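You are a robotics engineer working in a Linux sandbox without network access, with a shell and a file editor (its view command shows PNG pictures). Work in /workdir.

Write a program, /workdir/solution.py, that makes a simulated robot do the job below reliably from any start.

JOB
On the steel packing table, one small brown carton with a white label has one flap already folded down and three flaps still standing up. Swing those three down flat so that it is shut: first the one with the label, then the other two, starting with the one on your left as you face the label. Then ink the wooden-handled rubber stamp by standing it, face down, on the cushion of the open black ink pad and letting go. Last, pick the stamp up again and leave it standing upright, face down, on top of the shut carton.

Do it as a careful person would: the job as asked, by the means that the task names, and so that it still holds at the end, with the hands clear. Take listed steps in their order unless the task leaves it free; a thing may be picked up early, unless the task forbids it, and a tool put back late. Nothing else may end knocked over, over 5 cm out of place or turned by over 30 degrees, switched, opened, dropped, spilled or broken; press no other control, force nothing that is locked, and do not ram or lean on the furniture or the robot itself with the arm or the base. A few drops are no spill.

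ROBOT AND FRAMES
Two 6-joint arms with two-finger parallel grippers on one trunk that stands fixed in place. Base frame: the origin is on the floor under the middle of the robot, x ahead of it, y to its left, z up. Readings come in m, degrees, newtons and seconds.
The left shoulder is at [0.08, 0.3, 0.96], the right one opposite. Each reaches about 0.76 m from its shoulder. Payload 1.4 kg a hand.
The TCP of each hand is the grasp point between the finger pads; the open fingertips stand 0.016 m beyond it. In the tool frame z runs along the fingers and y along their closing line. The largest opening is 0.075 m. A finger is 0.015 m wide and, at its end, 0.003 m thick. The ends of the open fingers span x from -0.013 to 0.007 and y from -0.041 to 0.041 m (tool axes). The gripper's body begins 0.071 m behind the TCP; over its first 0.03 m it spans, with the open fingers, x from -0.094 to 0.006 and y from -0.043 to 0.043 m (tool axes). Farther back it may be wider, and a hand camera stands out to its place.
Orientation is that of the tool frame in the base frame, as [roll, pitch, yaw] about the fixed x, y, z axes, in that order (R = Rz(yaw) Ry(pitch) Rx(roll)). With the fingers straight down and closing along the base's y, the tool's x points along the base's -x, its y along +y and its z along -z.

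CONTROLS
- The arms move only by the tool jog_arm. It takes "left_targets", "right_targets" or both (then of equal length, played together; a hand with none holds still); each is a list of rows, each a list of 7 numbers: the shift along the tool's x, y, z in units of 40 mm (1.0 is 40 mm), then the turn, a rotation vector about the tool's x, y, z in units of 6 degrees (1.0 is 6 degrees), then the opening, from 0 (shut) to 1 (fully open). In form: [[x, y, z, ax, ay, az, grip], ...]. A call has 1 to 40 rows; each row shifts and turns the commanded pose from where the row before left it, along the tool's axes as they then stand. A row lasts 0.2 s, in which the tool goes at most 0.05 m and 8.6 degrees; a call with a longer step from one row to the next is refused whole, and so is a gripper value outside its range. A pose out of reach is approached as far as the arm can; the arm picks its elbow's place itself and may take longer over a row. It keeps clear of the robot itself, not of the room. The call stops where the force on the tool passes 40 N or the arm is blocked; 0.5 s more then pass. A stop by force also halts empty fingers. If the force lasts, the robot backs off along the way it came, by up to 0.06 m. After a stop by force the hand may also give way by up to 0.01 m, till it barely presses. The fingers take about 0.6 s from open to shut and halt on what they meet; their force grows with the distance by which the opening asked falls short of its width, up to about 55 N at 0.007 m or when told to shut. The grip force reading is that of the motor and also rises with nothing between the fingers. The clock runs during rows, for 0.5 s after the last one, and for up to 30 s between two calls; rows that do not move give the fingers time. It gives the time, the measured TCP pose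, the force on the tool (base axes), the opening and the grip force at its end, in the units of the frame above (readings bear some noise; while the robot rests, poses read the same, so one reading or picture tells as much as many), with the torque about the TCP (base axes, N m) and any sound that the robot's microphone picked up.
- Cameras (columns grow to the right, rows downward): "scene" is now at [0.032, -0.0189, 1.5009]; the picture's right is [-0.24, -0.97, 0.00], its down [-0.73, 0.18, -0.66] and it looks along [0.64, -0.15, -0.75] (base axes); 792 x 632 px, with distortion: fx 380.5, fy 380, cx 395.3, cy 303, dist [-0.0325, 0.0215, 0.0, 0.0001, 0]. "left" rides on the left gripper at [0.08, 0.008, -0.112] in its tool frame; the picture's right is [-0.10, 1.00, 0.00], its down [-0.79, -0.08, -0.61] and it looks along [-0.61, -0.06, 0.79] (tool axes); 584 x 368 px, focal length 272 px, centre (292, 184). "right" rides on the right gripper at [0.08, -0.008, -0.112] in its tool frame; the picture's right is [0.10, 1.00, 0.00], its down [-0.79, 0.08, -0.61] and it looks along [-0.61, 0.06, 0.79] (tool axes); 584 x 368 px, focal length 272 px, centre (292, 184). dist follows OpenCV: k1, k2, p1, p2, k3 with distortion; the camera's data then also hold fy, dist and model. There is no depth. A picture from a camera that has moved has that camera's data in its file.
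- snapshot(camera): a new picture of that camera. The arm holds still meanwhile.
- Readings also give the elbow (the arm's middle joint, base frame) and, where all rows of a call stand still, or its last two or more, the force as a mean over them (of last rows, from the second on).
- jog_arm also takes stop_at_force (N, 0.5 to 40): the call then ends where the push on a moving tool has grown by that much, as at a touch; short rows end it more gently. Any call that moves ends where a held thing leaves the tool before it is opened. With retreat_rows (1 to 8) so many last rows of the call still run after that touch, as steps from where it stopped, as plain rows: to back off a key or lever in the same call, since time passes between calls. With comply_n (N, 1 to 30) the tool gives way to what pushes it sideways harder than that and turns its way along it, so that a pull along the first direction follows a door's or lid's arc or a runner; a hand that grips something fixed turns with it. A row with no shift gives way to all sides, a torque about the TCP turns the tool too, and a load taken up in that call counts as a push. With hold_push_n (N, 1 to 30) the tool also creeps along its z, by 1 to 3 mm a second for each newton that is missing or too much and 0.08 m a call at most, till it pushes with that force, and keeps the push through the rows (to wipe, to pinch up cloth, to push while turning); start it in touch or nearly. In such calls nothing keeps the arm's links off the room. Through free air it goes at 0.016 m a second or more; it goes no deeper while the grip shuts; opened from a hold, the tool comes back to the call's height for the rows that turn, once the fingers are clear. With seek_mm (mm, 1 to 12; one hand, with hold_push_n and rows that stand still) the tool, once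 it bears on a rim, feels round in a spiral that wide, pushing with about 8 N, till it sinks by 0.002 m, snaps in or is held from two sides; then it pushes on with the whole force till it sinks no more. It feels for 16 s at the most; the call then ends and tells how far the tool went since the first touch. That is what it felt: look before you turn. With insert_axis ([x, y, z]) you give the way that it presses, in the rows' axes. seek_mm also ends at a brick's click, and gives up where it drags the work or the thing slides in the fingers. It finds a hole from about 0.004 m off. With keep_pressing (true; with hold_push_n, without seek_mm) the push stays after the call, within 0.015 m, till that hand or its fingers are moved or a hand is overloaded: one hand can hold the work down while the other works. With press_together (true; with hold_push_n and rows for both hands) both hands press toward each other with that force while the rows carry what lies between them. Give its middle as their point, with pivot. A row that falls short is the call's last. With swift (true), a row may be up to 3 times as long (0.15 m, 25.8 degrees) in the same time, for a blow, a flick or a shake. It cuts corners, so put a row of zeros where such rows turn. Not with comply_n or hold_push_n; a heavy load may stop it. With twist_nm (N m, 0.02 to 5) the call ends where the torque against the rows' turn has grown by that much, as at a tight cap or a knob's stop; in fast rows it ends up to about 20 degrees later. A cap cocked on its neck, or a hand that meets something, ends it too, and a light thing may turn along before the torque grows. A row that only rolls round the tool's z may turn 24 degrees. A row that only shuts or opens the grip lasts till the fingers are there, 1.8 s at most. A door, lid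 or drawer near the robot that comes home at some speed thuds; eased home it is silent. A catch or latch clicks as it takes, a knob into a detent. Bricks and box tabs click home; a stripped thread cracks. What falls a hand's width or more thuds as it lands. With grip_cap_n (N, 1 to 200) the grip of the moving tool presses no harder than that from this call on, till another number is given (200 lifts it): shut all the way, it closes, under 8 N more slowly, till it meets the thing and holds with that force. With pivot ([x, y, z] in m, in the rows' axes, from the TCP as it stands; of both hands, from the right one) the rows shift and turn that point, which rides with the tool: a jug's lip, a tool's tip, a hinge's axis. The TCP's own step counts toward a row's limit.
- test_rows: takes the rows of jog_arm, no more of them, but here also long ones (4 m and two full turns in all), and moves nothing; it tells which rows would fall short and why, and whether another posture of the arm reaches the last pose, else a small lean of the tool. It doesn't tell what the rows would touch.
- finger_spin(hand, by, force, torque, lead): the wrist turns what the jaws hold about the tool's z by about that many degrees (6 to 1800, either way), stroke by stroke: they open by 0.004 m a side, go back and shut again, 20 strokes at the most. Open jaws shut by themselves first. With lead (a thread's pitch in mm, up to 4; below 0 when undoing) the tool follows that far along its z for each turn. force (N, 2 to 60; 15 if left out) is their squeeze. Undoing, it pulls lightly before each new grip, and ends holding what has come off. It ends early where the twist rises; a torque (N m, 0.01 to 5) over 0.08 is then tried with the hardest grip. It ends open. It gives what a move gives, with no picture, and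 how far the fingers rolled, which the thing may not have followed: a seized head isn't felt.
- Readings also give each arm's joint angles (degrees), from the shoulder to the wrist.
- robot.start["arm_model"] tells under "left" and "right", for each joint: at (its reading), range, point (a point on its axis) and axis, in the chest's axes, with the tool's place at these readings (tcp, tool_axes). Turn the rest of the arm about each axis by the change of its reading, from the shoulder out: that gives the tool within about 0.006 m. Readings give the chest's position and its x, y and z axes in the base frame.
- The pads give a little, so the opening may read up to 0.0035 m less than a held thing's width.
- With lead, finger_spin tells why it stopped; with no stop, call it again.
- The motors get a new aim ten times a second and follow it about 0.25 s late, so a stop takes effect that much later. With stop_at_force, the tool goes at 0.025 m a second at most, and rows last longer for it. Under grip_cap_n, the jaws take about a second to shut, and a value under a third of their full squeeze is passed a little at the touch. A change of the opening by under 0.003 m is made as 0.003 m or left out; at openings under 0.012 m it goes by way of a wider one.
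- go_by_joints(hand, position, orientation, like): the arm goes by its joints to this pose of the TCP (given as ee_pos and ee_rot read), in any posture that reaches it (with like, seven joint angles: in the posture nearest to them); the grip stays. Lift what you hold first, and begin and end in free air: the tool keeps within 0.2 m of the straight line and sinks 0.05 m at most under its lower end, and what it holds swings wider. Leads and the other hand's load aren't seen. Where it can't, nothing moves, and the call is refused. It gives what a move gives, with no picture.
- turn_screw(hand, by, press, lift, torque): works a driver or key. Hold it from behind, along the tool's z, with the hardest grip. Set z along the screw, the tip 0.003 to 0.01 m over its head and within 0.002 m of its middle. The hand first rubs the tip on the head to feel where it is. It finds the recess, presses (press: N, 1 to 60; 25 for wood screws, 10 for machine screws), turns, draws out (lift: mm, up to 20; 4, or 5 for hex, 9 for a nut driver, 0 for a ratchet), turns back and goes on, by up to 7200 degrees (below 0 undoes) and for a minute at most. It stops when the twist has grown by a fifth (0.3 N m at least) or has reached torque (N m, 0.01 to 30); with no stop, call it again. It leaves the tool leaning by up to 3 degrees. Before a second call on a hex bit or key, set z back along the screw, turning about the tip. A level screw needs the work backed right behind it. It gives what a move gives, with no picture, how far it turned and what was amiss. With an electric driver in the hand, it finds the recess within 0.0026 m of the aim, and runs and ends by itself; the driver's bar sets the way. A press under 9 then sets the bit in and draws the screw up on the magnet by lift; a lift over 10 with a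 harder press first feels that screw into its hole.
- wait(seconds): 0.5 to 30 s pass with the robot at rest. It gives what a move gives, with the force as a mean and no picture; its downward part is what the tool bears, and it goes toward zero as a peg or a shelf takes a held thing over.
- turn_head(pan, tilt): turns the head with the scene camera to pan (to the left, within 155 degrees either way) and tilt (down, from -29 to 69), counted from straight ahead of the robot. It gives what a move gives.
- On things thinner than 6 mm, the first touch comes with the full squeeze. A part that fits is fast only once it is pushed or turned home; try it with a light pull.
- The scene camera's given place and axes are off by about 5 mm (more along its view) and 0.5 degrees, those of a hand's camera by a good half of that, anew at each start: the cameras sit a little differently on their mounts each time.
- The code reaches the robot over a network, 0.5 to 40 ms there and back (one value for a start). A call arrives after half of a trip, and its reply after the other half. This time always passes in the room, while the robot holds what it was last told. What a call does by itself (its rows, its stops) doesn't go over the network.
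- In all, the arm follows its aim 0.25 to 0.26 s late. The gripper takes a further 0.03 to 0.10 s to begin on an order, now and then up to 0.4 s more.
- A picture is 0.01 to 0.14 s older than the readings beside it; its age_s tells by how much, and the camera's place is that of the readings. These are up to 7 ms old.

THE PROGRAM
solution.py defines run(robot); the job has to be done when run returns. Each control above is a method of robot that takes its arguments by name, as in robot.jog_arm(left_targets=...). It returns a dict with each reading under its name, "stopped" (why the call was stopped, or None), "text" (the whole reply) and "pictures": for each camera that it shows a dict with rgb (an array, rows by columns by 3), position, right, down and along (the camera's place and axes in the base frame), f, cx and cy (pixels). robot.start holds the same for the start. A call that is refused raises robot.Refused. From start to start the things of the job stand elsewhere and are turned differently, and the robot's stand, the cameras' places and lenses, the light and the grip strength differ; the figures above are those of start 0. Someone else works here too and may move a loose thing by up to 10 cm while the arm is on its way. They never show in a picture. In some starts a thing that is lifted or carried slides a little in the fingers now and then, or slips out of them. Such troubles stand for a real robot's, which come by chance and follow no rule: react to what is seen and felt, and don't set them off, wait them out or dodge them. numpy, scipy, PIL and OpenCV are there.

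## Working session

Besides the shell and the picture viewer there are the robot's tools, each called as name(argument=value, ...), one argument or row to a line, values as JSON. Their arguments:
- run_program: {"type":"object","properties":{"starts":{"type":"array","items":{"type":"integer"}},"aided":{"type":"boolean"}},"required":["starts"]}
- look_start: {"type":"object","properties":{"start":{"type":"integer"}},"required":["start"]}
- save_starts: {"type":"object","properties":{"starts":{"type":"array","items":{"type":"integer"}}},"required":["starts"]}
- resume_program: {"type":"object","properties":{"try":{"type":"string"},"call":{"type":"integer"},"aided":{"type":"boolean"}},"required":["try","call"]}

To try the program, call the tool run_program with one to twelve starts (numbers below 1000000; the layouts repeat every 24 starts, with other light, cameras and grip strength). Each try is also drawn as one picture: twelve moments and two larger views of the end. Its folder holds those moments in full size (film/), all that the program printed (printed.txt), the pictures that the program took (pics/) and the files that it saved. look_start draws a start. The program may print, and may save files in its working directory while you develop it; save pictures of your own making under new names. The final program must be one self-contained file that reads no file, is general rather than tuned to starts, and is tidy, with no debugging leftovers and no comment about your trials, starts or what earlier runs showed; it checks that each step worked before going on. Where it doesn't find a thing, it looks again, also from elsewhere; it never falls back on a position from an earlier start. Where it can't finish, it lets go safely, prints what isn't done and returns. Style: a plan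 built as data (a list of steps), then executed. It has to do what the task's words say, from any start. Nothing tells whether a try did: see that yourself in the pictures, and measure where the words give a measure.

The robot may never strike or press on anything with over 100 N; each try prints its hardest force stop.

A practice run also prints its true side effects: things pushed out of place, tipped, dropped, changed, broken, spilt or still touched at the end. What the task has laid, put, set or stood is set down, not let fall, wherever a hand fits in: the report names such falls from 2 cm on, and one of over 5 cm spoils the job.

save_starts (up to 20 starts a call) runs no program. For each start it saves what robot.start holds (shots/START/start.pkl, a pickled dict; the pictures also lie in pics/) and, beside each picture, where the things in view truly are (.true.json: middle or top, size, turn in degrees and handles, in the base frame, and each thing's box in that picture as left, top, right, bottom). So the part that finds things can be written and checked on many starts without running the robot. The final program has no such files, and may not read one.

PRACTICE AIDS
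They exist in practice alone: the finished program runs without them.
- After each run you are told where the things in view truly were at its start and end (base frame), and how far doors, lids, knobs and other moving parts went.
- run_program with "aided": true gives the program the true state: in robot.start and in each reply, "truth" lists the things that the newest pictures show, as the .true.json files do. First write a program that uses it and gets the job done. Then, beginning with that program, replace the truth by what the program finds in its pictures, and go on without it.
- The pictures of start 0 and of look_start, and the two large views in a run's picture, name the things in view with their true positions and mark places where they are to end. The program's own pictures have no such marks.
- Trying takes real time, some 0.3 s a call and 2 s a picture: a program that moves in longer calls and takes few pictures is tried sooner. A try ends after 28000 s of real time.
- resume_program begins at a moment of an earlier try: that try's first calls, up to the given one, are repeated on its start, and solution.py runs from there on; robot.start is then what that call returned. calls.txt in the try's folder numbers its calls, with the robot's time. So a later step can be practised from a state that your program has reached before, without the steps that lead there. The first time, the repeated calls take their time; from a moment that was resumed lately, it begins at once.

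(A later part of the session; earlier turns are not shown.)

View /workdir/pics/m0.png

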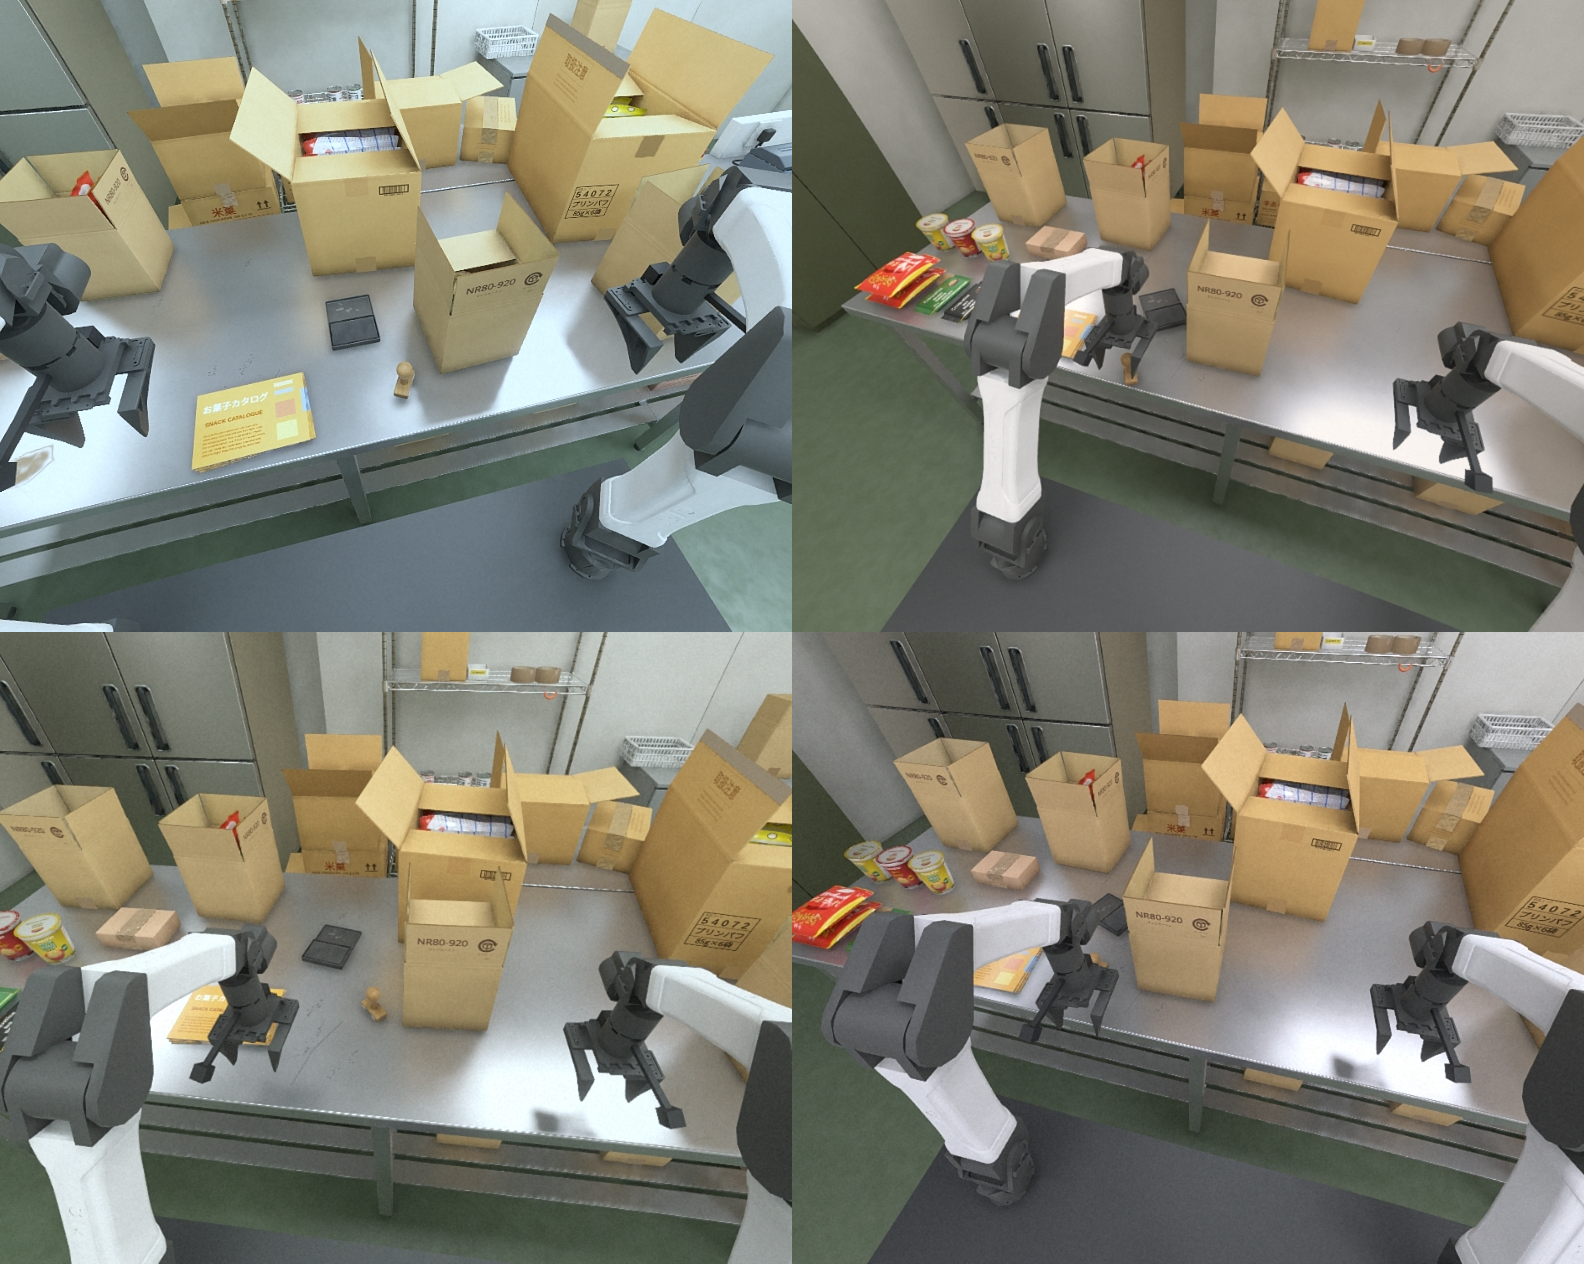

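View /workdir/pics/m1.png

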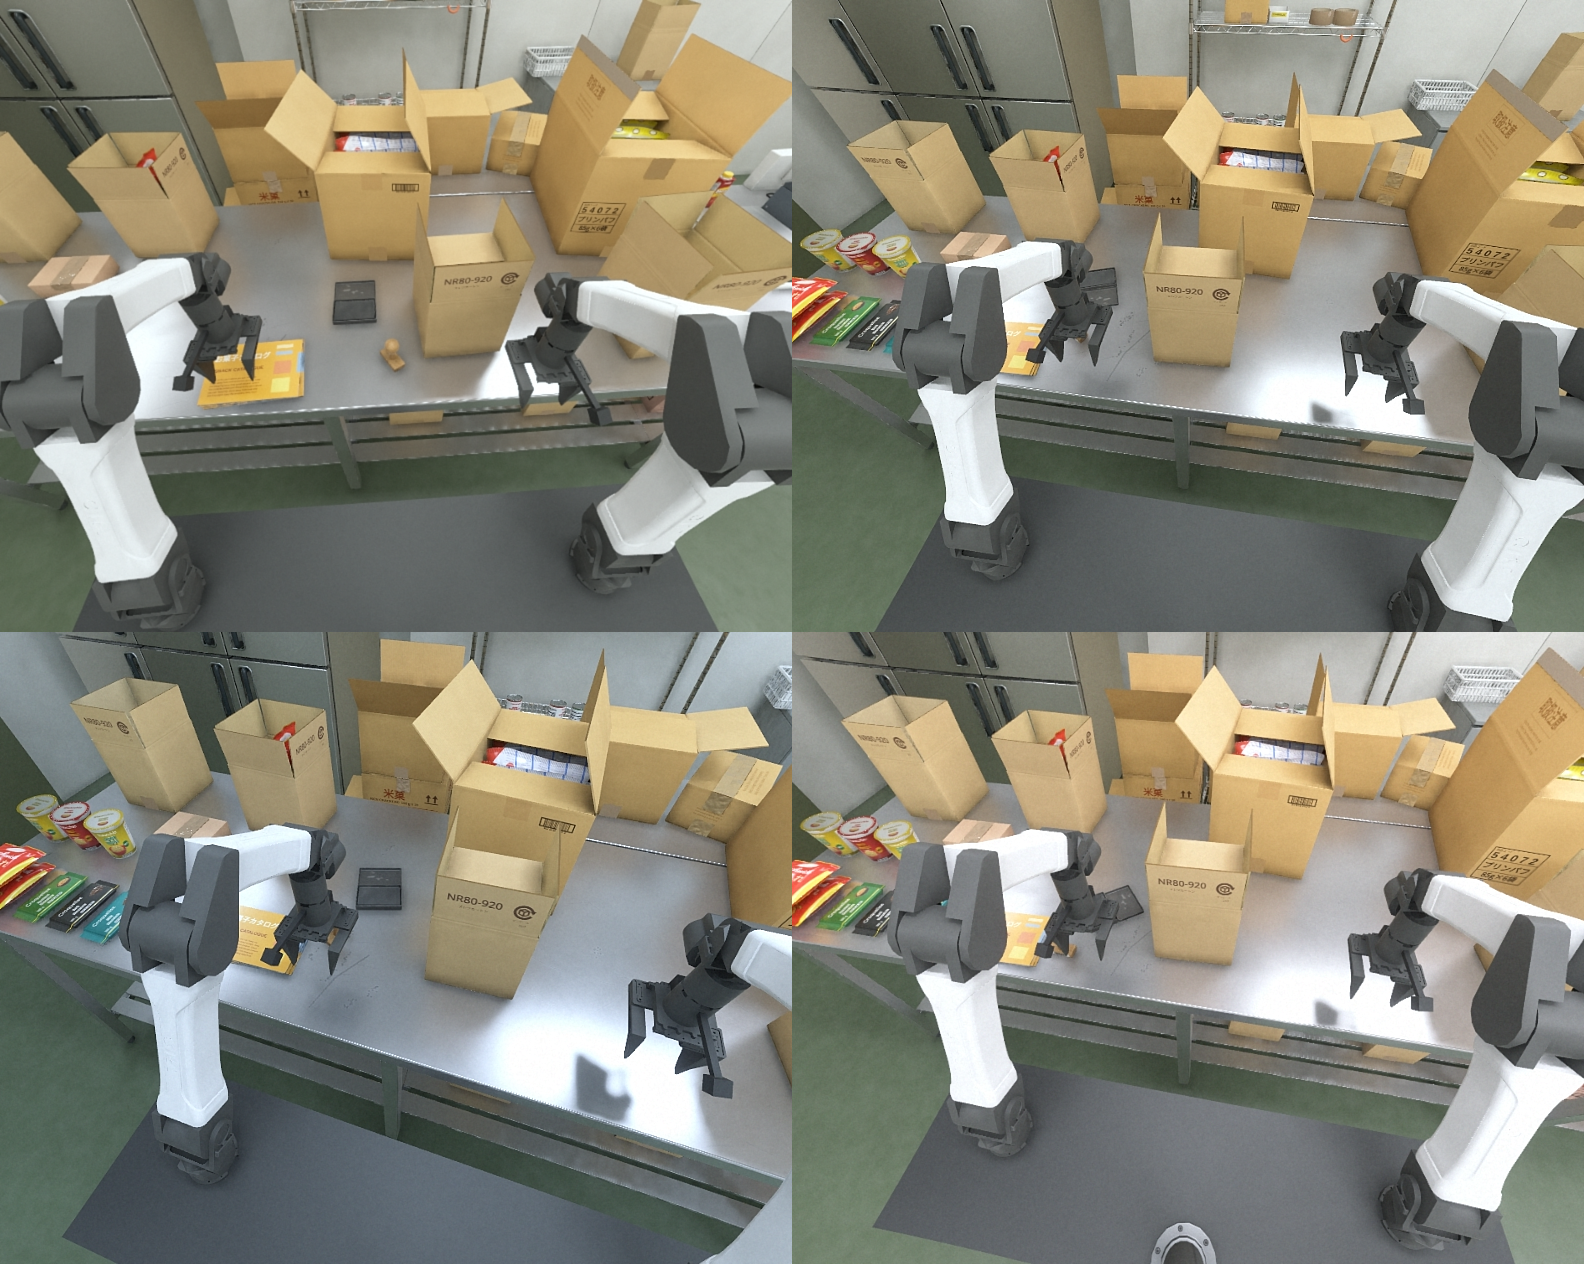

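View /workdir/pics/m2.png

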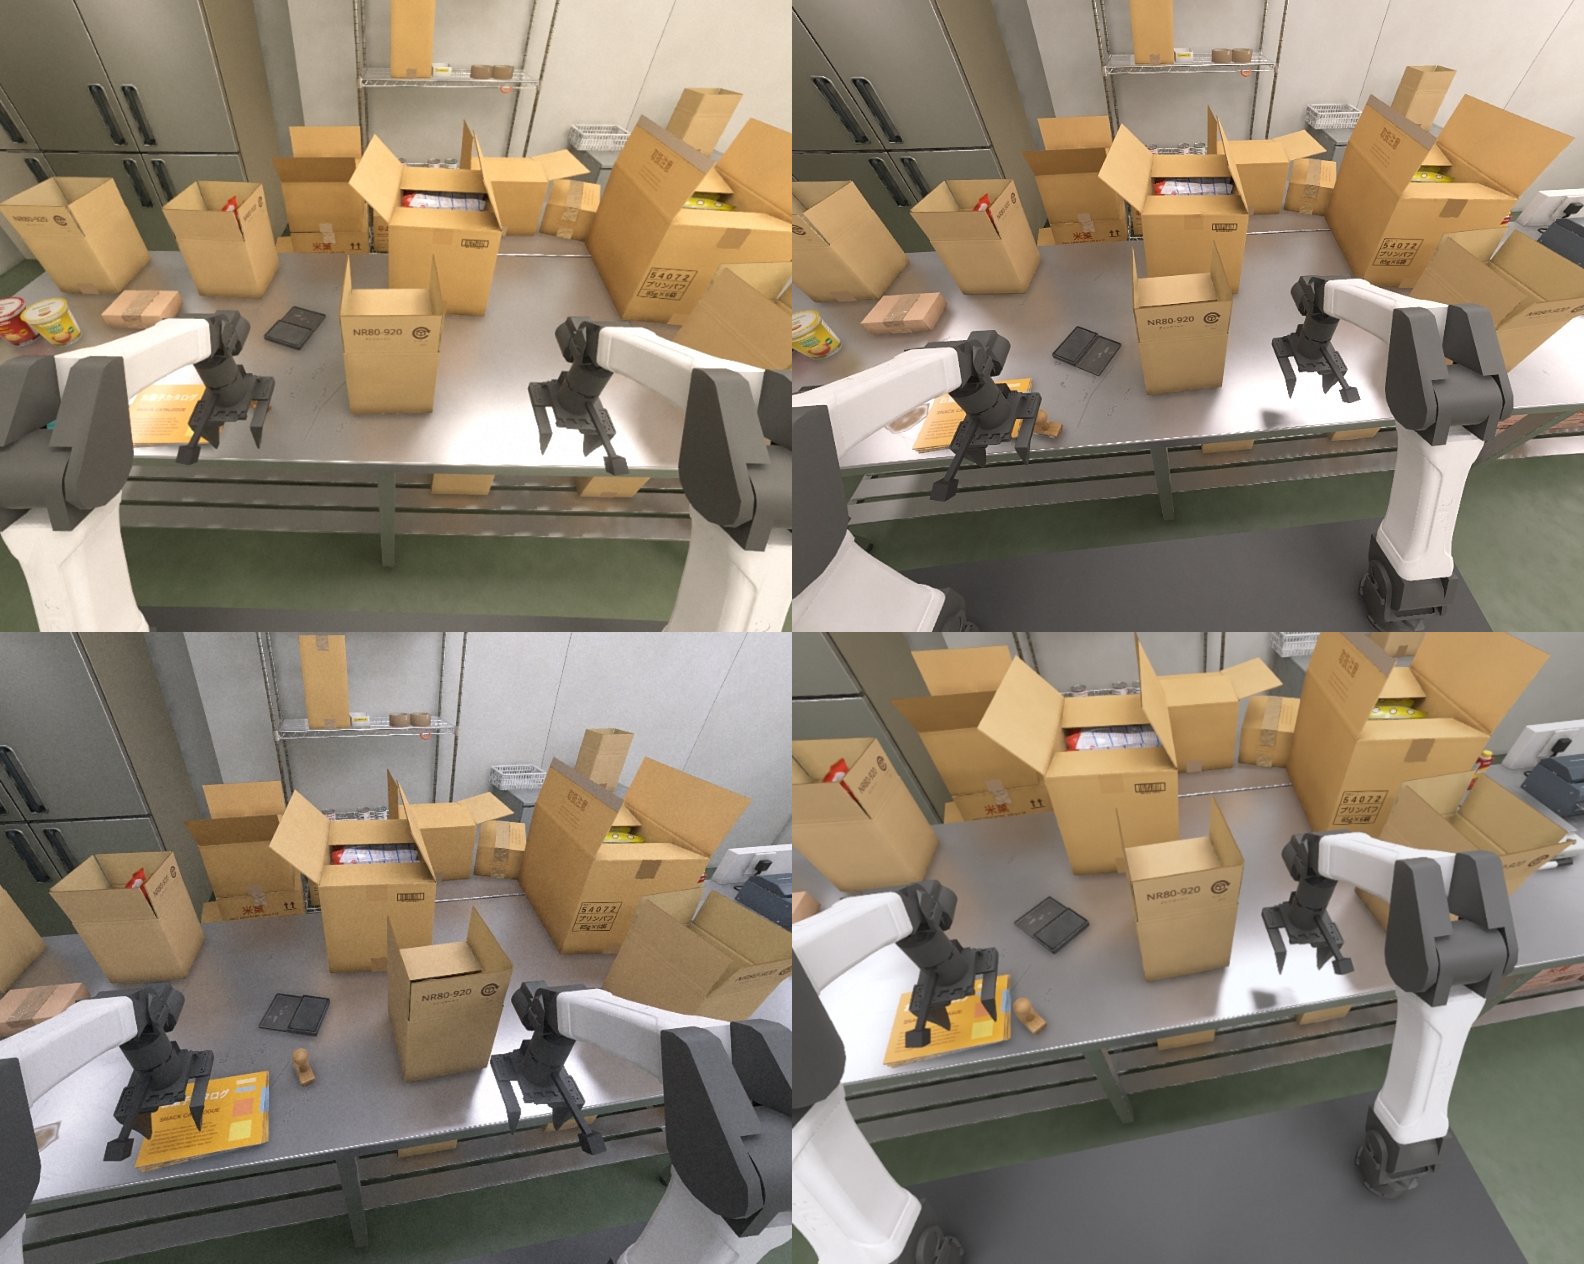

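save_starts(
  starts=[12,13,14,15,16,17,18,19,20,21,22,23],
)

```text
shots/12: start.pkl, pics/000_scene.true.json, pics/000_right.true.json, pics/000_left.true.json
shots/13: start.pkl, pics/000_scene.true.json, pics/000_right.true.json, pics/000_left.true.json
shots/14: start.pkl, pics/000_scene.true.json, pics/000_right.true.json, pics/000_left.true.json
shots/15: start.pkl, pics/000_scene.true.json, pics/000_right.true.json, pics/000_left.true.json
shots/16: start.pkl, pics/000_scene.true.json, pics/000_right.true.json, pics/000_left.true.json
shots/17: start.pkl, pics/000_scene.true.json, pics/000_right.true.json, pics/000_left.true.json
shots/18: start.pkl, pics/000_scene.true.json, pics/000_right.true.json, pics/000_left.true.json
shots/19: start.pkl, pics/000_scene.true.json, pics/000_right.true.json, pics/000_left.true.json
shots/20: start.pkl, pics/000_scene.true.json, pics/000_right.true.json, pics/000_left.true.json
shots/21: start.pkl, pics/000_scene.true.json, pics/000_right.true.json, pics/000_left.true.json
shots/22: start.pkl, pics/000_scene.true.json, pics/000_right.true.json, pics/000_left.true.json
shots/23: start.pkl, pics/000_scene.true.json, pics/000_right.true.json, pics/000_left.true.json
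```

```bash
cd /workdir; cat > show.py <<'E'
import json,sys,pickle
for s in range(24):
    st=pickle.load(open(f'shots/{s}/start.pkl','rb'))
    seen={}
    for c in ['scene','left','right']:
        for t in json.load(open(f'shots/{s}/pics/000_{c}.true.json'))['things']:
            seen.setdefault(t['name'],t)
    g=lambda n,k: seen[n][k] if n in seen else None
    print(s,'box',g('printed parcel carton','centre')[:2],g('printed parcel carton','yaw'),'stamp',(g('rubber stamp','centre') or [0,0])[:2],g('rubber stamp','yaw'),'pad',(g('ink pad','top') or [0,0])[:2],g('ink pad','yaw'),'cat',(g('snack catalogue','centre') or [0,0])[:2],'L',[round(x,2) for x in st['left_ee_pos']],'R',[round(x,2) for x in st['right_ee_pos']], st['pictures']['scene']['f'], st['pictures']['left']['f'], [n for n in seen if not any(k in n for k in ('printed','long','stamp','ink','snack','beans'))])
E
python3 show.py
python3 -c "
from PIL import Image
im=Image.new('RGB',(528*3,421*4))
for i in range(12):
    im.paste(Image.open(f'shots/{12+i}/pics/000_scene.png').resize((528,421)),((i%3)*528,(i//3)*421))
im.save(f'pics/m3.png')
"
```

```text
0 box [0.516, -0.283] -88.0 stamp [0.41, -0.118] -29.0 pad [0.564, -0.038] -90.0 cat [0.404, 0.187] L [0.31, 0.3, 1.03] R [0.24, -0.46, 1.03] 380.5 271.8 []
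1 box [0.616, 0.091] -88.0 stamp [0.44, 0.295] -151.0 pad [0.635, 0.272] -54.0 cat [0.504, 0.555] L [0.4, 0.3, 0.88] R [0.4, -0.3, 0.88] 344.2 271.8 []
2 box [0.656, -0.035] -88.0 stamp [0.591, 0.118] -137.0 pad [0.753, 0.263] -101.0 cat [0.544, 0.429] L [0.39, 0.3, 0.89] R [0.4, -0.3, 0.88] 397.1 271.8 []
3 box [0.566, 0.155] -88.0 stamp [0.484, 0.351] 175.0 pad [0.677, 0.361] -23.0 cat [0.454, 0.62] L [0.31, 0.3, 0.89] R [0.4, -0.3, 0.88] 357.3 271.8 []
4 box [0.566, -0.182] -88.0 stamp [0.466, -0.023] 31.0 pad [0.614, 0.064] -90.0 cat [0.454, 0.289] L [0.4, 0.3, 0.89] R [0.31, -0.3, 0.88] 357.9 271.8 []
5 box [0.566, 0.066] -88.0 stamp [0.517, 0.368] -112.0 pad [0.716, 0.373] 109.0 cat [0.454, 0.531] L [0.4, 0.3, 0.89] R [0.4, -0.3, 0.88] 344.9 271.8 []
6 box [0.583, 0.015] -88.0 stamp [0.531, 0.316] -23.0 pad [0.673, 0.268] -72.0 cat [0.471, 0.479] L [0.4, 0.3, 0.89] R [0.4, -0.3, 0.88] 401.1 271.8 []
7 box [0.566, 0.076] -88.0 stamp [0.444, 0.384] -94.0 pad [0.575, 0.34] -142.0 cat [0.454, 0.541] L [0.4, 0.3, 0.88] R [0.4, -0.3, 0.88] 348.3 271.8 []
8 box [0.616, 0.024] -88.0 stamp [0.533, 0.32] 53.0 pad [0.755, 0.303] -110.0 cat [0.504, 0.488] L [0.4, 0.3, 0.89] R [0.4, -0.3, 0.88] 373.7 271.8 []
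9 box [0.566, -0.039] -88.0 stamp [0.399, 0.264] -106.0 pad [0.629, 0.234] 151.0 cat [0.454, 0.426] L [0.31, 0.3, 0.88] R [0.4, -0.3, 0.88] 337.9 271.8 []
10 box [0.566, -0.193] -88.0 stamp [0.522, 0.099] -160.0 pad [0.676, 0.091] -19.0 cat [0.454, 0.278] L [0.4, 0.3, 0.89] R [0.31, -0.3, 0.88] 376.5 271.8 []
11 box [0.566, -0.094] -88.0 stamp [0.42, 0.221] 38.0 pad [0.637, 0.166] -48.0 cat [0.454, 0.377] L [0.4, 0.3, 0.88] R [0.4, -0.3, 0.88] 388.3 271.8 []
12 box [0.616, -0.002] -88.0 stamp [0.467, 0.294] -6.0 pad [0.627, 0.175] -38.0 cat [0.504, 0.462] L [0.4, 0.3, 0.89] R [0.4, -0.3, 0.88] 421.2 271.8 []
13 box [0.566, 0.032] -88.0 stamp [0.413, 0.196] -131.0 pad [0.619, 0.223] 79.0 cat [0.454, 0.496] L [0.4, 0.3, 0.89] R [0.4, -0.3, 0.88] 353.4 271.8 []
14 box [0.516, -0.201] -88.0 stamp [0.389, -0.056] -140.0 pad [0.564, 0.044] -90.0 cat [0.404, 0.269] L [0.4, 0.3, 0.89] R [0.38, -0.41, 0.88] 364.1 271.8 []
15 box [0.516, -0.136] -88.0 stamp [0.389, 0.107] -72.0 pad [0.564, 0.109] -90.0 cat [0.404, 0.334] L [0.4, 0.3, 0.89] R [0.4, -0.3, 0.89] 363.8 271.8 []
16 box [0.516, -0.147] -88.0 stamp [0.365, 0.035] 65.0 pad [0.564, 0.098] -90.0 cat [0.404, 0.323] L [0.4, 0.3, 0.88] R [0.31, -0.3, 0.88] 351.4 271.8 []
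17 box [0.566, 0.098] -88.0 stamp [0.571, 0.319] 148.0 pad [0.695, 0.361] -84.0 cat [0.454, 0.563] L [0.4, 0.3, 0.89] R [0.4, -0.3, 0.88] 357.9 271.8 []
18 box [0.616, -0.035] -88.0 stamp [0.563, 0.239] 4.0 pad [0.705, 0.315] -35.0 cat [0.504, 0.429] L [0.4, 0.3, 0.88] R [0.4, -0.3, 0.88] 401.7 271.8 []
19 box [0.572, -0.134] -86.0 stamp [0.532, 0.147] -92.0 pad [0.712, 0.206] -168.0 cat [0.454, 0.334] L [0.4, 0.3, 0.89] R [0.39, -0.3, 0.89] 345.0 271.8 []Traceback (most recent call last):
  File "/workdir/show.py", line 9, in <module>
    print(s,'box',g('printed parcel carton','centre')[:2],g('printed parcel carton','yaw'),'stamp',(g('rubber stamp','centre') or [0,0])[:2],g('rubber stamp','yaw'),'pad',(g('ink pad','top') or [0,0])[:2],g('ink pad','yaw'),'cat',(g('snack catalogue','centre') or [0,0])[:2],'L',[round(x,2) for x in st['left_ee_pos']],'R',[round(x,2) for x in st['right_ee_pos']], st['pictures']['scene']['f'], st['pictures']['left']['f'], [n for n in seen if not any(k in n for k in ('printed','long','stamp','ink','snack','beans'))])
                                                                                                                                                                            ~^^^^^^^^^^^^^^^^^
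  File "/workdir/show.py", line 8, in <lambda>
    g=lambda n,k: seen[n][k] if n in seen else None
                  ~~~~~~~^^^
KeyError: 'top'
```

View /workdir/pics/m3.png

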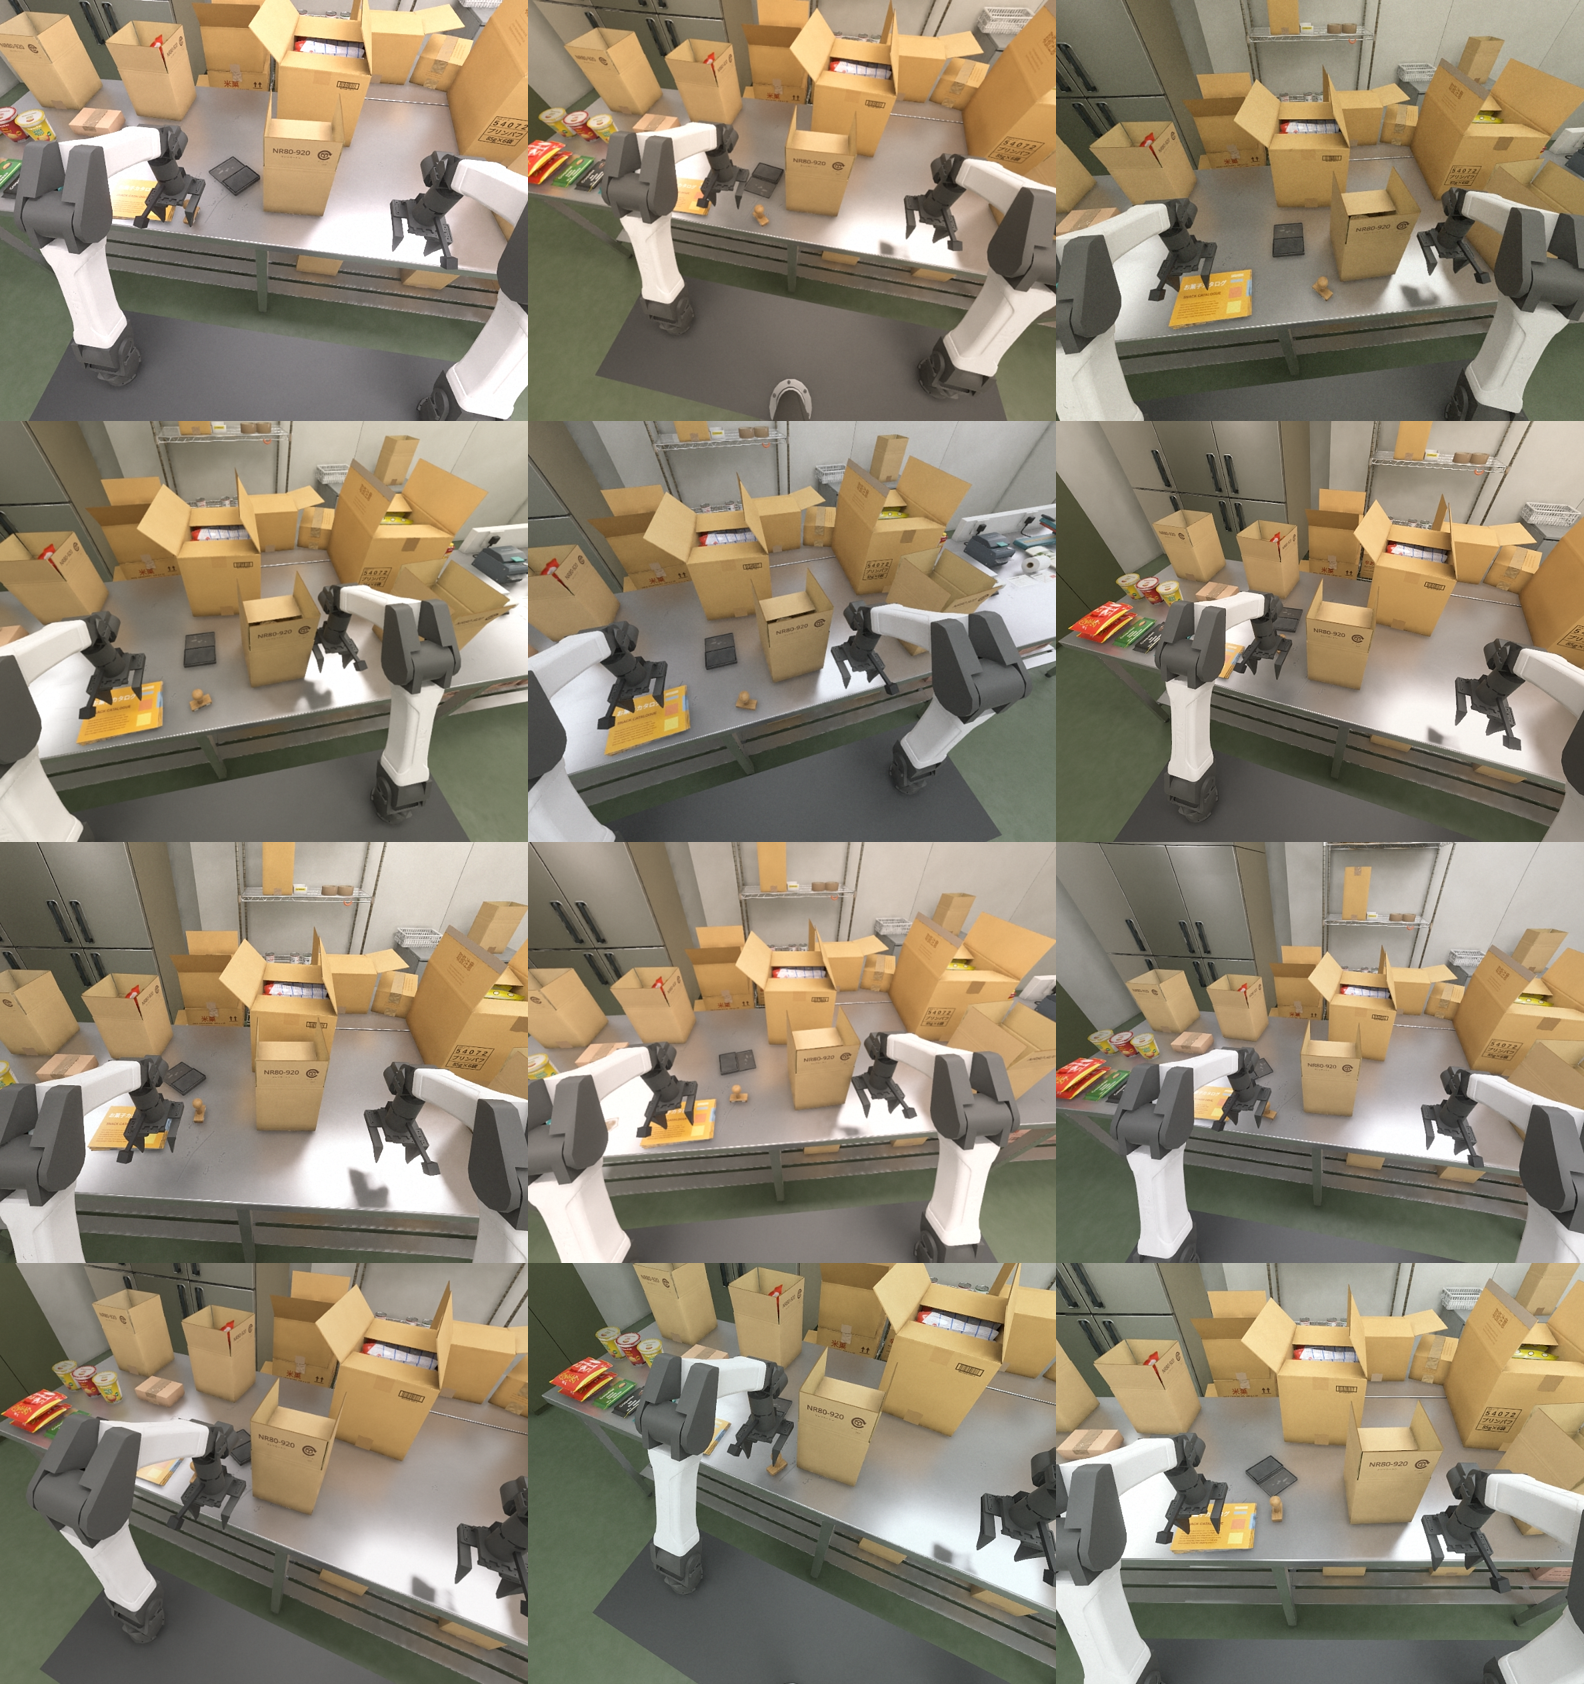

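```bash
cd /workdir; python3 - <<'E'
import json
for s in range(20,24):
  for c in ['scene','left']:
    for t in json.load(open(f'shots/{s}/pics/000_{c}.true.json'))['things']:
        if t['name'] in('printed parcel carton','rubber stamp','ink pad'): print(s,c,t)
E
python3 -c "
from PIL import Image
im=Image.new('RGB',(1500,1000))
a=Image.open('shots/0/pics/000_scene.png')
im.paste(a.crop((310,280,430,410)).resize((600,650),Image.LANCZOS),(0,0))
im.paste(Image.open('shots/9/pics/000_left.png'),(600,0))
im.paste(Image.open('shots/1/pics/000_left.png'),(600,368))
im.paste(Image.open('shots/10/pics/000_scene.png').crop((250,350,340,410)).resize((540,360),Image.LANCZOS),(0,650))
im.paste(Image.open('shots/0/pics/000_right.png').crop((440,160,540,250)).resize((300,270),Image.LANCZOS),(1190,0))
im.save('pics/z.png')
"
```

```text
20 scene {'name': 'rubber stamp', 'centre': [0.487, 0.269, 0.839], 'size': [0.062, 0.032, 0.078], 'yaw': 76.0, 'tilt': 0, 'foot_top_z': [0.8, 0.878], 'handles': [[0.487, 0.269, 0.861]], 'box': [309, 389, 331, 418]}
20 scene {'name': 'printed parcel carton', 'centre': [0.616, 0.052, 0.901], 'size': [0.18, 0.196, 0.202], 'yaw': -88.0, 'tilt': 0, 'foot_top_z': [0.8, 1.001], 'box': [368, 297, 453, 413]}
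20 scene {'name': 'ink pad', 'centre': [0.699, 0.406, 0.808], 'size': [0.11, 0.144, 0.016], 'yaw': -138.0, 'tilt': 0, 'foot_top_z': [0.8, 0.816], 'box': [290, 324, 326, 358]}
20 left {'name': 'rubber stamp', 'centre': [0.487, 0.269, 0.839], 'size': [0.062, 0.032, 0.078], 'yaw': 76.0, 'tilt': 0, 'foot_top_z': [0.8, 0.878], 'handles': [[0.487, 0.269, 0.861]], 'box': [237, 186, 305, 270]}
20 left {'name': 'printed parcel carton', 'centre': [0.616, 0.052, 0.901], 'size': [0.18, 0.196, 0.202], 'yaw': -88.0, 'tilt': 0, 'foot_top_z': [0.8, 1.001], 'box': [0, 230, 151, 368]}
20 left {'name': 'ink pad', 'centre': [0.699, 0.406, 0.808], 'size': [0.11, 0.144, 0.016], 'yaw': -138.0, 'tilt': 0, 'foot_top_z': [0.8, 0.816]}
21 scene {'name': 'rubber stamp', 'centre': [0.461, 0.446, 0.839], 'size': [0.062, 0.032, 0.078], 'yaw': 8.0, 'tilt': 0, 'foot_top_z': [0.8, 0.878], 'handles': [[0.461, 0.446, 0.861]], 'box': [284, 298, 295, 330]}
21 scene {'name': 'ink pad', 'top': [0.624, 0.352, 0.814], 'size': [0.096, 0.058], 'yaw': -29.0}
21 scene {'name': 'printed parcel carton', 'centre': [0.566, 0.173, 0.901], 'size': [0.18, 0.196, 0.202], 'yaw': -88.0, 'tilt': 0, 'foot_top_z': [0.8, 1.001], 'box': [376, 215, 508, 379]}
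21 scene {'name': 'ink pad', 'centre': [0.642, 0.384, 0.808], 'size': [0.11, 0.144, 0.016], 'yaw': -29.0, 'tilt': 0, 'foot_top_z': [0.8, 0.816], 'box': [344, 249, 377, 305]}
21 left {'name': 'rubber stamp', 'centre': [0.461, 0.446, 0.839], 'size': [0.062, 0.032, 0.078], 'yaw': 8.0, 'tilt': 0, 'foot_top_z': [0.8, 0.878], 'handles': [[0.461, 0.446, 0.861]]}
21 left {'name': 'ink pad', 'top': [0.624, 0.352, 0.814], 'size': [0.096, 0.058], 'yaw': -29.0}
21 left {'name': 'printed parcel carton', 'centre': [0.566, 0.173, 0.901], 'size': [0.18, 0.196, 0.202], 'yaw': -88.0, 'tilt': 0, 'foot_top_z': [0.8, 1.001], 'box': [31, 244, 279, 368]}
21 left {'name': 'ink pad', 'centre': [0.642, 0.384, 0.808], 'size': [0.11, 0.144, 0.016], 'yaw': -29.0, 'tilt': 0, 'foot_top_z': [0.8, 0.816]}
22 scene {'name': 'rubber stamp', 'centre': [0.437, 0.277, 0.839], 'size': [0.062, 0.032, 0.078], 'yaw': 158.0, 'tilt': 0, 'foot_top_z': [0.8, 0.878], 'handles': [[0.437, 0.277, 0.861]], 'box': [357, 284, 389, 320]}
22 scene {'name': 'printed parcel carton', 'centre': [0.566, 0.139, 0.901], 'size': [0.18, 0.196, 0.202], 'yaw': -88.0, 'tilt': 0, 'foot_top_z': [0.8, 1.001], 'box': [403, 170, 537, 336]}
22 scene {'name': 'ink pad', 'centre': [0.65, 0.41, 0.808], 'size': [0.11, 0.144, 0.016], 'yaw': -85.0, 'tilt': 0, 'foot_top_z': [0.8, 0.816], 'box': [330, 201, 397, 234]}
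22 left {'name': 'rubber stamp', 'centre': [0.437, 0.277, 0.839], 'size': [0.062, 0.032, 0.078], 'yaw': 158.0, 'tilt': 0, 'foot_top_z': [0.8, 0.878], 'handles': [[0.437, 0.277, 0.861]], 'box': [227, 115, 292, 222]}
22 left {'name': 'printed parcel carton', 'centre': [0.566, 0.139, 0.901], 'size': [0.18, 0.196, 0.202], 'yaw': -88.0, 'tilt': 0, 'foot_top_z': [0.8, 1.001], 'box': [0, 182, 245, 368]}
22 left {'name': 'ink pad', 'centre': [0.65, 0.41, 0.808], 'size': [0.11, 0.144, 0.016], 'yaw': -85.0, 'tilt': 0, 'foot_top_z': [0.8, 0.816], 'box': [339, 261, 378, 274]}
23 scene {'name': 'rubber stamp', 'centre': [0.503, 0.13, 0.839], 'size': [0.062, 0.032, 0.078], 'yaw': -175.0, 'tilt': 0, 'foot_top_z': [0.8, 0.878], 'handles': [[0.503, 0.13, 0.861]], 'box': [320, 350, 339, 388]}
23 scene {'name': 'ink pad', 'top': [0.674, 0.191, 0.814], 'size': [0.096, 0.058], 'yaw': 135.0}
23 scene {'name': 'printed parcel carton', 'centre': [0.566, -0.169, 0.901], 'size': [0.18, 0.196, 0.202], 'yaw': -88.0, 'tilt': 0, 'foot_top_z': [0.8, 1.001], 'box': [431, 246, 563, 392]}
23 scene {'name': 'ink pad', 'centre': [0.648, 0.165, 0.808], 'size': [0.11, 0.144, 0.016], 'yaw': 135.0, 'tilt': 0, 'foot_top_z': [0.8, 0.816], 'box': [284, 289, 362, 352]}
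23 left {'name': 'rubber stamp', 'centre': [0.503, 0.13, 0.839], 'size': [0.062, 0.032, 0.078], 'yaw': -175.0, 'tilt': 0, 'foot_top_z': [0.8, 0.878], 'handles': [[0.503, 0.13, 0.861]], 'box': [92, 195, 167, 285]}
23 left {'name': 'ink pad', 'top': [0.674, 0.191, 0.814], 'size': [0.096, 0.058], 'yaw': 135.0}
23 left {'name': 'printed parcel carton', 'centre': [0.566, -0.169, 0.901], 'size': [0.18, 0.196, 0.202], 'yaw': -88.0, 'tilt': 0, 'foot_top_z': [0.8, 1.001], 'box': [0, 252, 56, 368]}
23 left {'name': 'ink pad', 'centre': [0.648, 0.165, 0.808], 'size': [0.11, 0.144, 0.016], 'yaw': 135.0, 'tilt': 0, 'foot_top_z': [0.8, 0.816], 'box': [233, 274, 279, 322]}
```

View /workdir/pics/z.png

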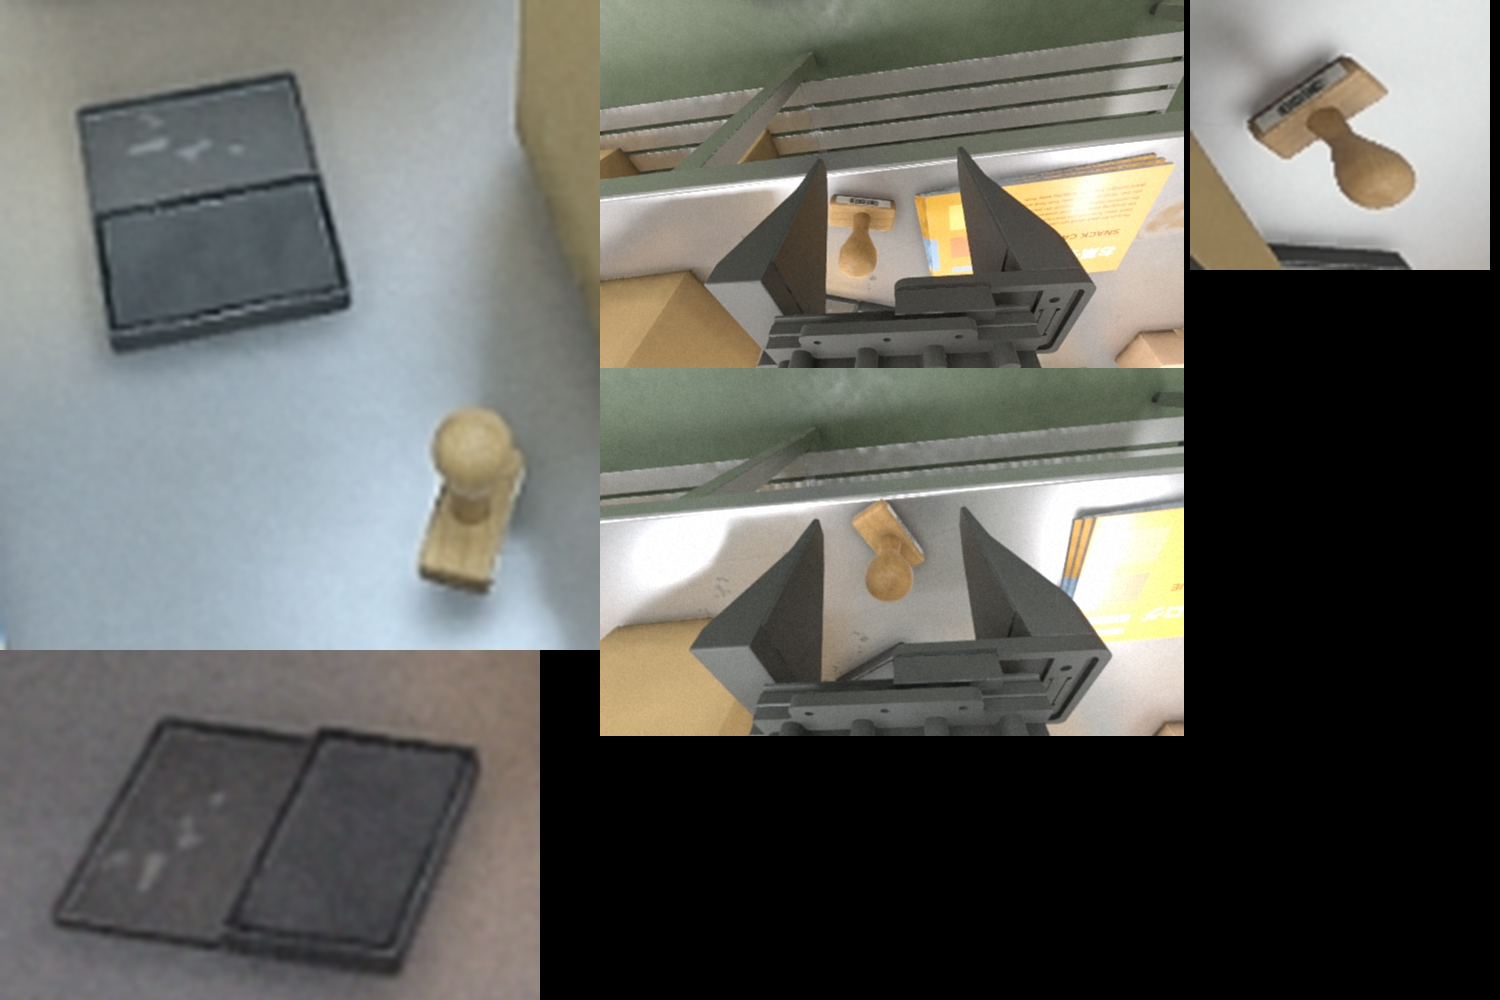

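```bash
mkdir -p /workdir/dev; cd /workdir/dev; cat > kin.py <<'E'
import numpy as np
from scipy.spatial.transform import Rotation as Rot

UP = np.array([0.0, 0.0, 1.0])


def unit(v):
    return np.asarray(v, float) / np.linalg.norm(v)


def heading(a):
    return np.array([np.cos(a), np.sin(a), 0.0])


def tool_axes(azimuth, tilt):
    """Fingers lean `tilt` from straight down toward `azimuth`; they close along a level line."""
    z = np.sin(tilt) * heading(azimuth) - np.cos(tilt) * UP
    y = heading(azimuth + np.pi / 2)
    return np.column_stack([np.cross(y, z), y, z])


class Model:
    def __init__(self, start, side):
        m = start["arm_model"][side]
        keep = [0, 1, 3, 4, 5, 6]
        chest = np.array(start["chest position"])
        axes = np.array(start["chest axes"]).T
        self.at = np.radians(np.array(m["at"])[keep])
        self.range = np.radians(np.array(m["range"])[keep])
        self.point = np.array(m["point"])[keep] @ axes.T + chest
        self.axis = np.array(m["axis"])[keep] @ axes.T
        self.tcp = axes @ np.array(m["tcp"]) + chest
        self.R = Rot.from_matrix(axes @ np.array(m["tool_axes"]).T).as_matrix()
        p, a = self.point, self.axis
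        wrist = p[5] + a[5] * ((p[4] - p[5]) @ a[5])
        self.wrist_in_tool = self.R.T @ (wrist - self.tcp)
        self.base = np.array([p[0][0], p[0][1], p[1][2]])
        self.shoulder = np.linalg.norm(p[1] - self.base)
        self.links = [np.linalg.norm(p[2] - p[1]), np.linalg.norm(p[3] - p[2]), np.linalg.norm(wrist - p[3])]
        self.sign = np.array([np.sign(a[0][2]), 1, 1, 1, 1, 1.0])
        self.raw0 = self.raw(self.tcp, self.R)[0]
        self.sign[4] = np.sign(a[4] @ np.cross(a[3], self.R[:, 2])) 
        self.sign[5] = np.sign(a[5] @ self.R[:, 2])

    def fk(self, q):
        R, t = np.eye(3), np.zeros(3)
        for i in range(6):
            r = Rot.from_rotvec(self.axis[i] * (q[i] - self.at[i])).as_matrix()
            t = t + R @ (self.point[i] - r @ self.point[i])
            R = R @ r
        return R @ self.tcp + t, R @ self.R

    def raw(self, p, R):
        l1, l2, l3 = self.links
        w = p + R @ self.wrist_in_tool - self.base
        az = np.arctan2(w[1], w[0])
        out, n = heading(az), heading(az + np.pi / 2)
        z = R[:, 2]
        pitch = np.arctan2(-z[2], z @ out)
        u = np.cos(pitch) * out - np.sin(pitch) * UP
        a5 = np.cross(n, u)
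        side = np.arctan2(-(z @ n), z @ u)
        roll = np.arctan2(-(a5 @ R[:, 1]), a5 @ R[:, 0])
        j4 = w - l3 * u - self.shoulder * out
        r, h = j4 @ out, j4[2]
        d = np.hypot(r, h)
        slack = l1 + l2 - d
        bend = np.arccos(np.clip((d * d - l1 * l1 - l2 * l2) / (2 * l1 * l2), -1, 1))
        upper = np.arctan2(-h, r) - np.arctan2(l2 * np.sin(bend), l1 + l2 * np.cos(bend))
        s = self.base + self.shoulder * out
        elbow = s + l1 * (np.cos(upper) * out - np.sin(upper) * UP)
        return np.array([az, upper, bend, pitch - upper - bend, side, roll]), slack, [s, elbow, s + j4, w + self.base]

    def ik(self, p, R):
        raw, slack, pts = self.raw(p, R)
        q = self.at + self.sign * ((raw - self.raw0 + np.pi) % (2 * np.pi) - np.pi)
        return q, slack, pts
E
cat > t_kin.py <<'E'
import pickle
from kin import *
for s in (0,4):
  st=pickle.load(open(f'../shots/{s}/start.pkl','rb'))
  for side in('left','right'):
    m=Model(st,side)
    print(m.links,m.shoulder,m.wrist_in_tool,m.sign,np.degrees(m.raw0).round(1),np.degrees(m.at))
    rng=np.random.default_rng(0)
    for i in range(3):
        q=m.at+rng.uniform(-.5,.5,6)
        p,R=m.fk(q)
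        print(np.degrees(m.ik(p,R)[0]-q).round(2))
E
python3 t_kin.py
```

```text
[np.float64(0.26404338658637133), np.float64(0.2521704582222113), np.float64(0.074000054193211)] 0.020000249998437525 [-4.39126788e-02  4.77588700e-05 -1.66304103e-01] [-1.  1.  1.  1. -1. -1.] [ -0.3 -85.2  73.7 101.5  -0.4   0.3] [ 0.27  4.84 87.42 87.74 90.45 -0.28]
[-0. -0.  0. -0. -0.  0.]
[ 0.  0. -0.  0.  0.  0.]
[-0. -0. -0.  0. -0.  0.]
[np.float64(0.2639732941037786), np.float64(0.2521866570617883), np.float64(0.07397731359368298)] 0.020041955992367636 [-4.40227359e-02 -1.30499570e-05 -1.66325157e-01] [1. 1. 1. 1. 1. 1.] [-36.2 -88.7  77.  101.3   0.5 -36. ] [-36.21   1.35  90.77  87.49  90.52 -35.97]
[-0.  0.  0. -0.  0. -0.]
[-0. -0.  0.  0. -0.  0.]
[-0.  0.  0. -0. -0.  0.]
[np.float64(0.2639462066406714), np.float64(0.2522771888221367), np.float64(0.07398236600615155)] 0.020000000000000004 [-4.40507936e-02 -3.28787817e-05 -1.66307140e-01] [-1.  1.  1.  1. -1. -1.] [  0.  -63.3  79.4  73.5   0.4   0.3] [-2.000e-02  2.670e+01  9.316e+01  5.973e+01  8.964e+01 -2.800e-01]
[-0.    0.   -0.    0.    0.01 -0.  ]
[ 0.   -0.    0.01 -0.   -0.   -0.  ]
[ 0.  0.  0. -0.  0. -0.]
[np.float64(0.26400753777117814), np.float64(0.2523025366499513), np.float64(0.07395532992175517)] 0.020000000000000004 [-4.39522341e-02 -3.56919225e-05 -1.66266956e-01] [1. 1. 1. 1. 1. 1.] [ -0.2 -82.1 104.5  67.2  -0.3  -0.2] [ -0.21   7.91 118.28  53.44  89.68  -0.17]
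[ 0.   -0.    0.   -0.   -0.01  0.01]
[-0.   -0.   -0.    0.    0.01  0.  ]
[-0.   -0.    0.   -0.   -0.01 -0.  ]
```

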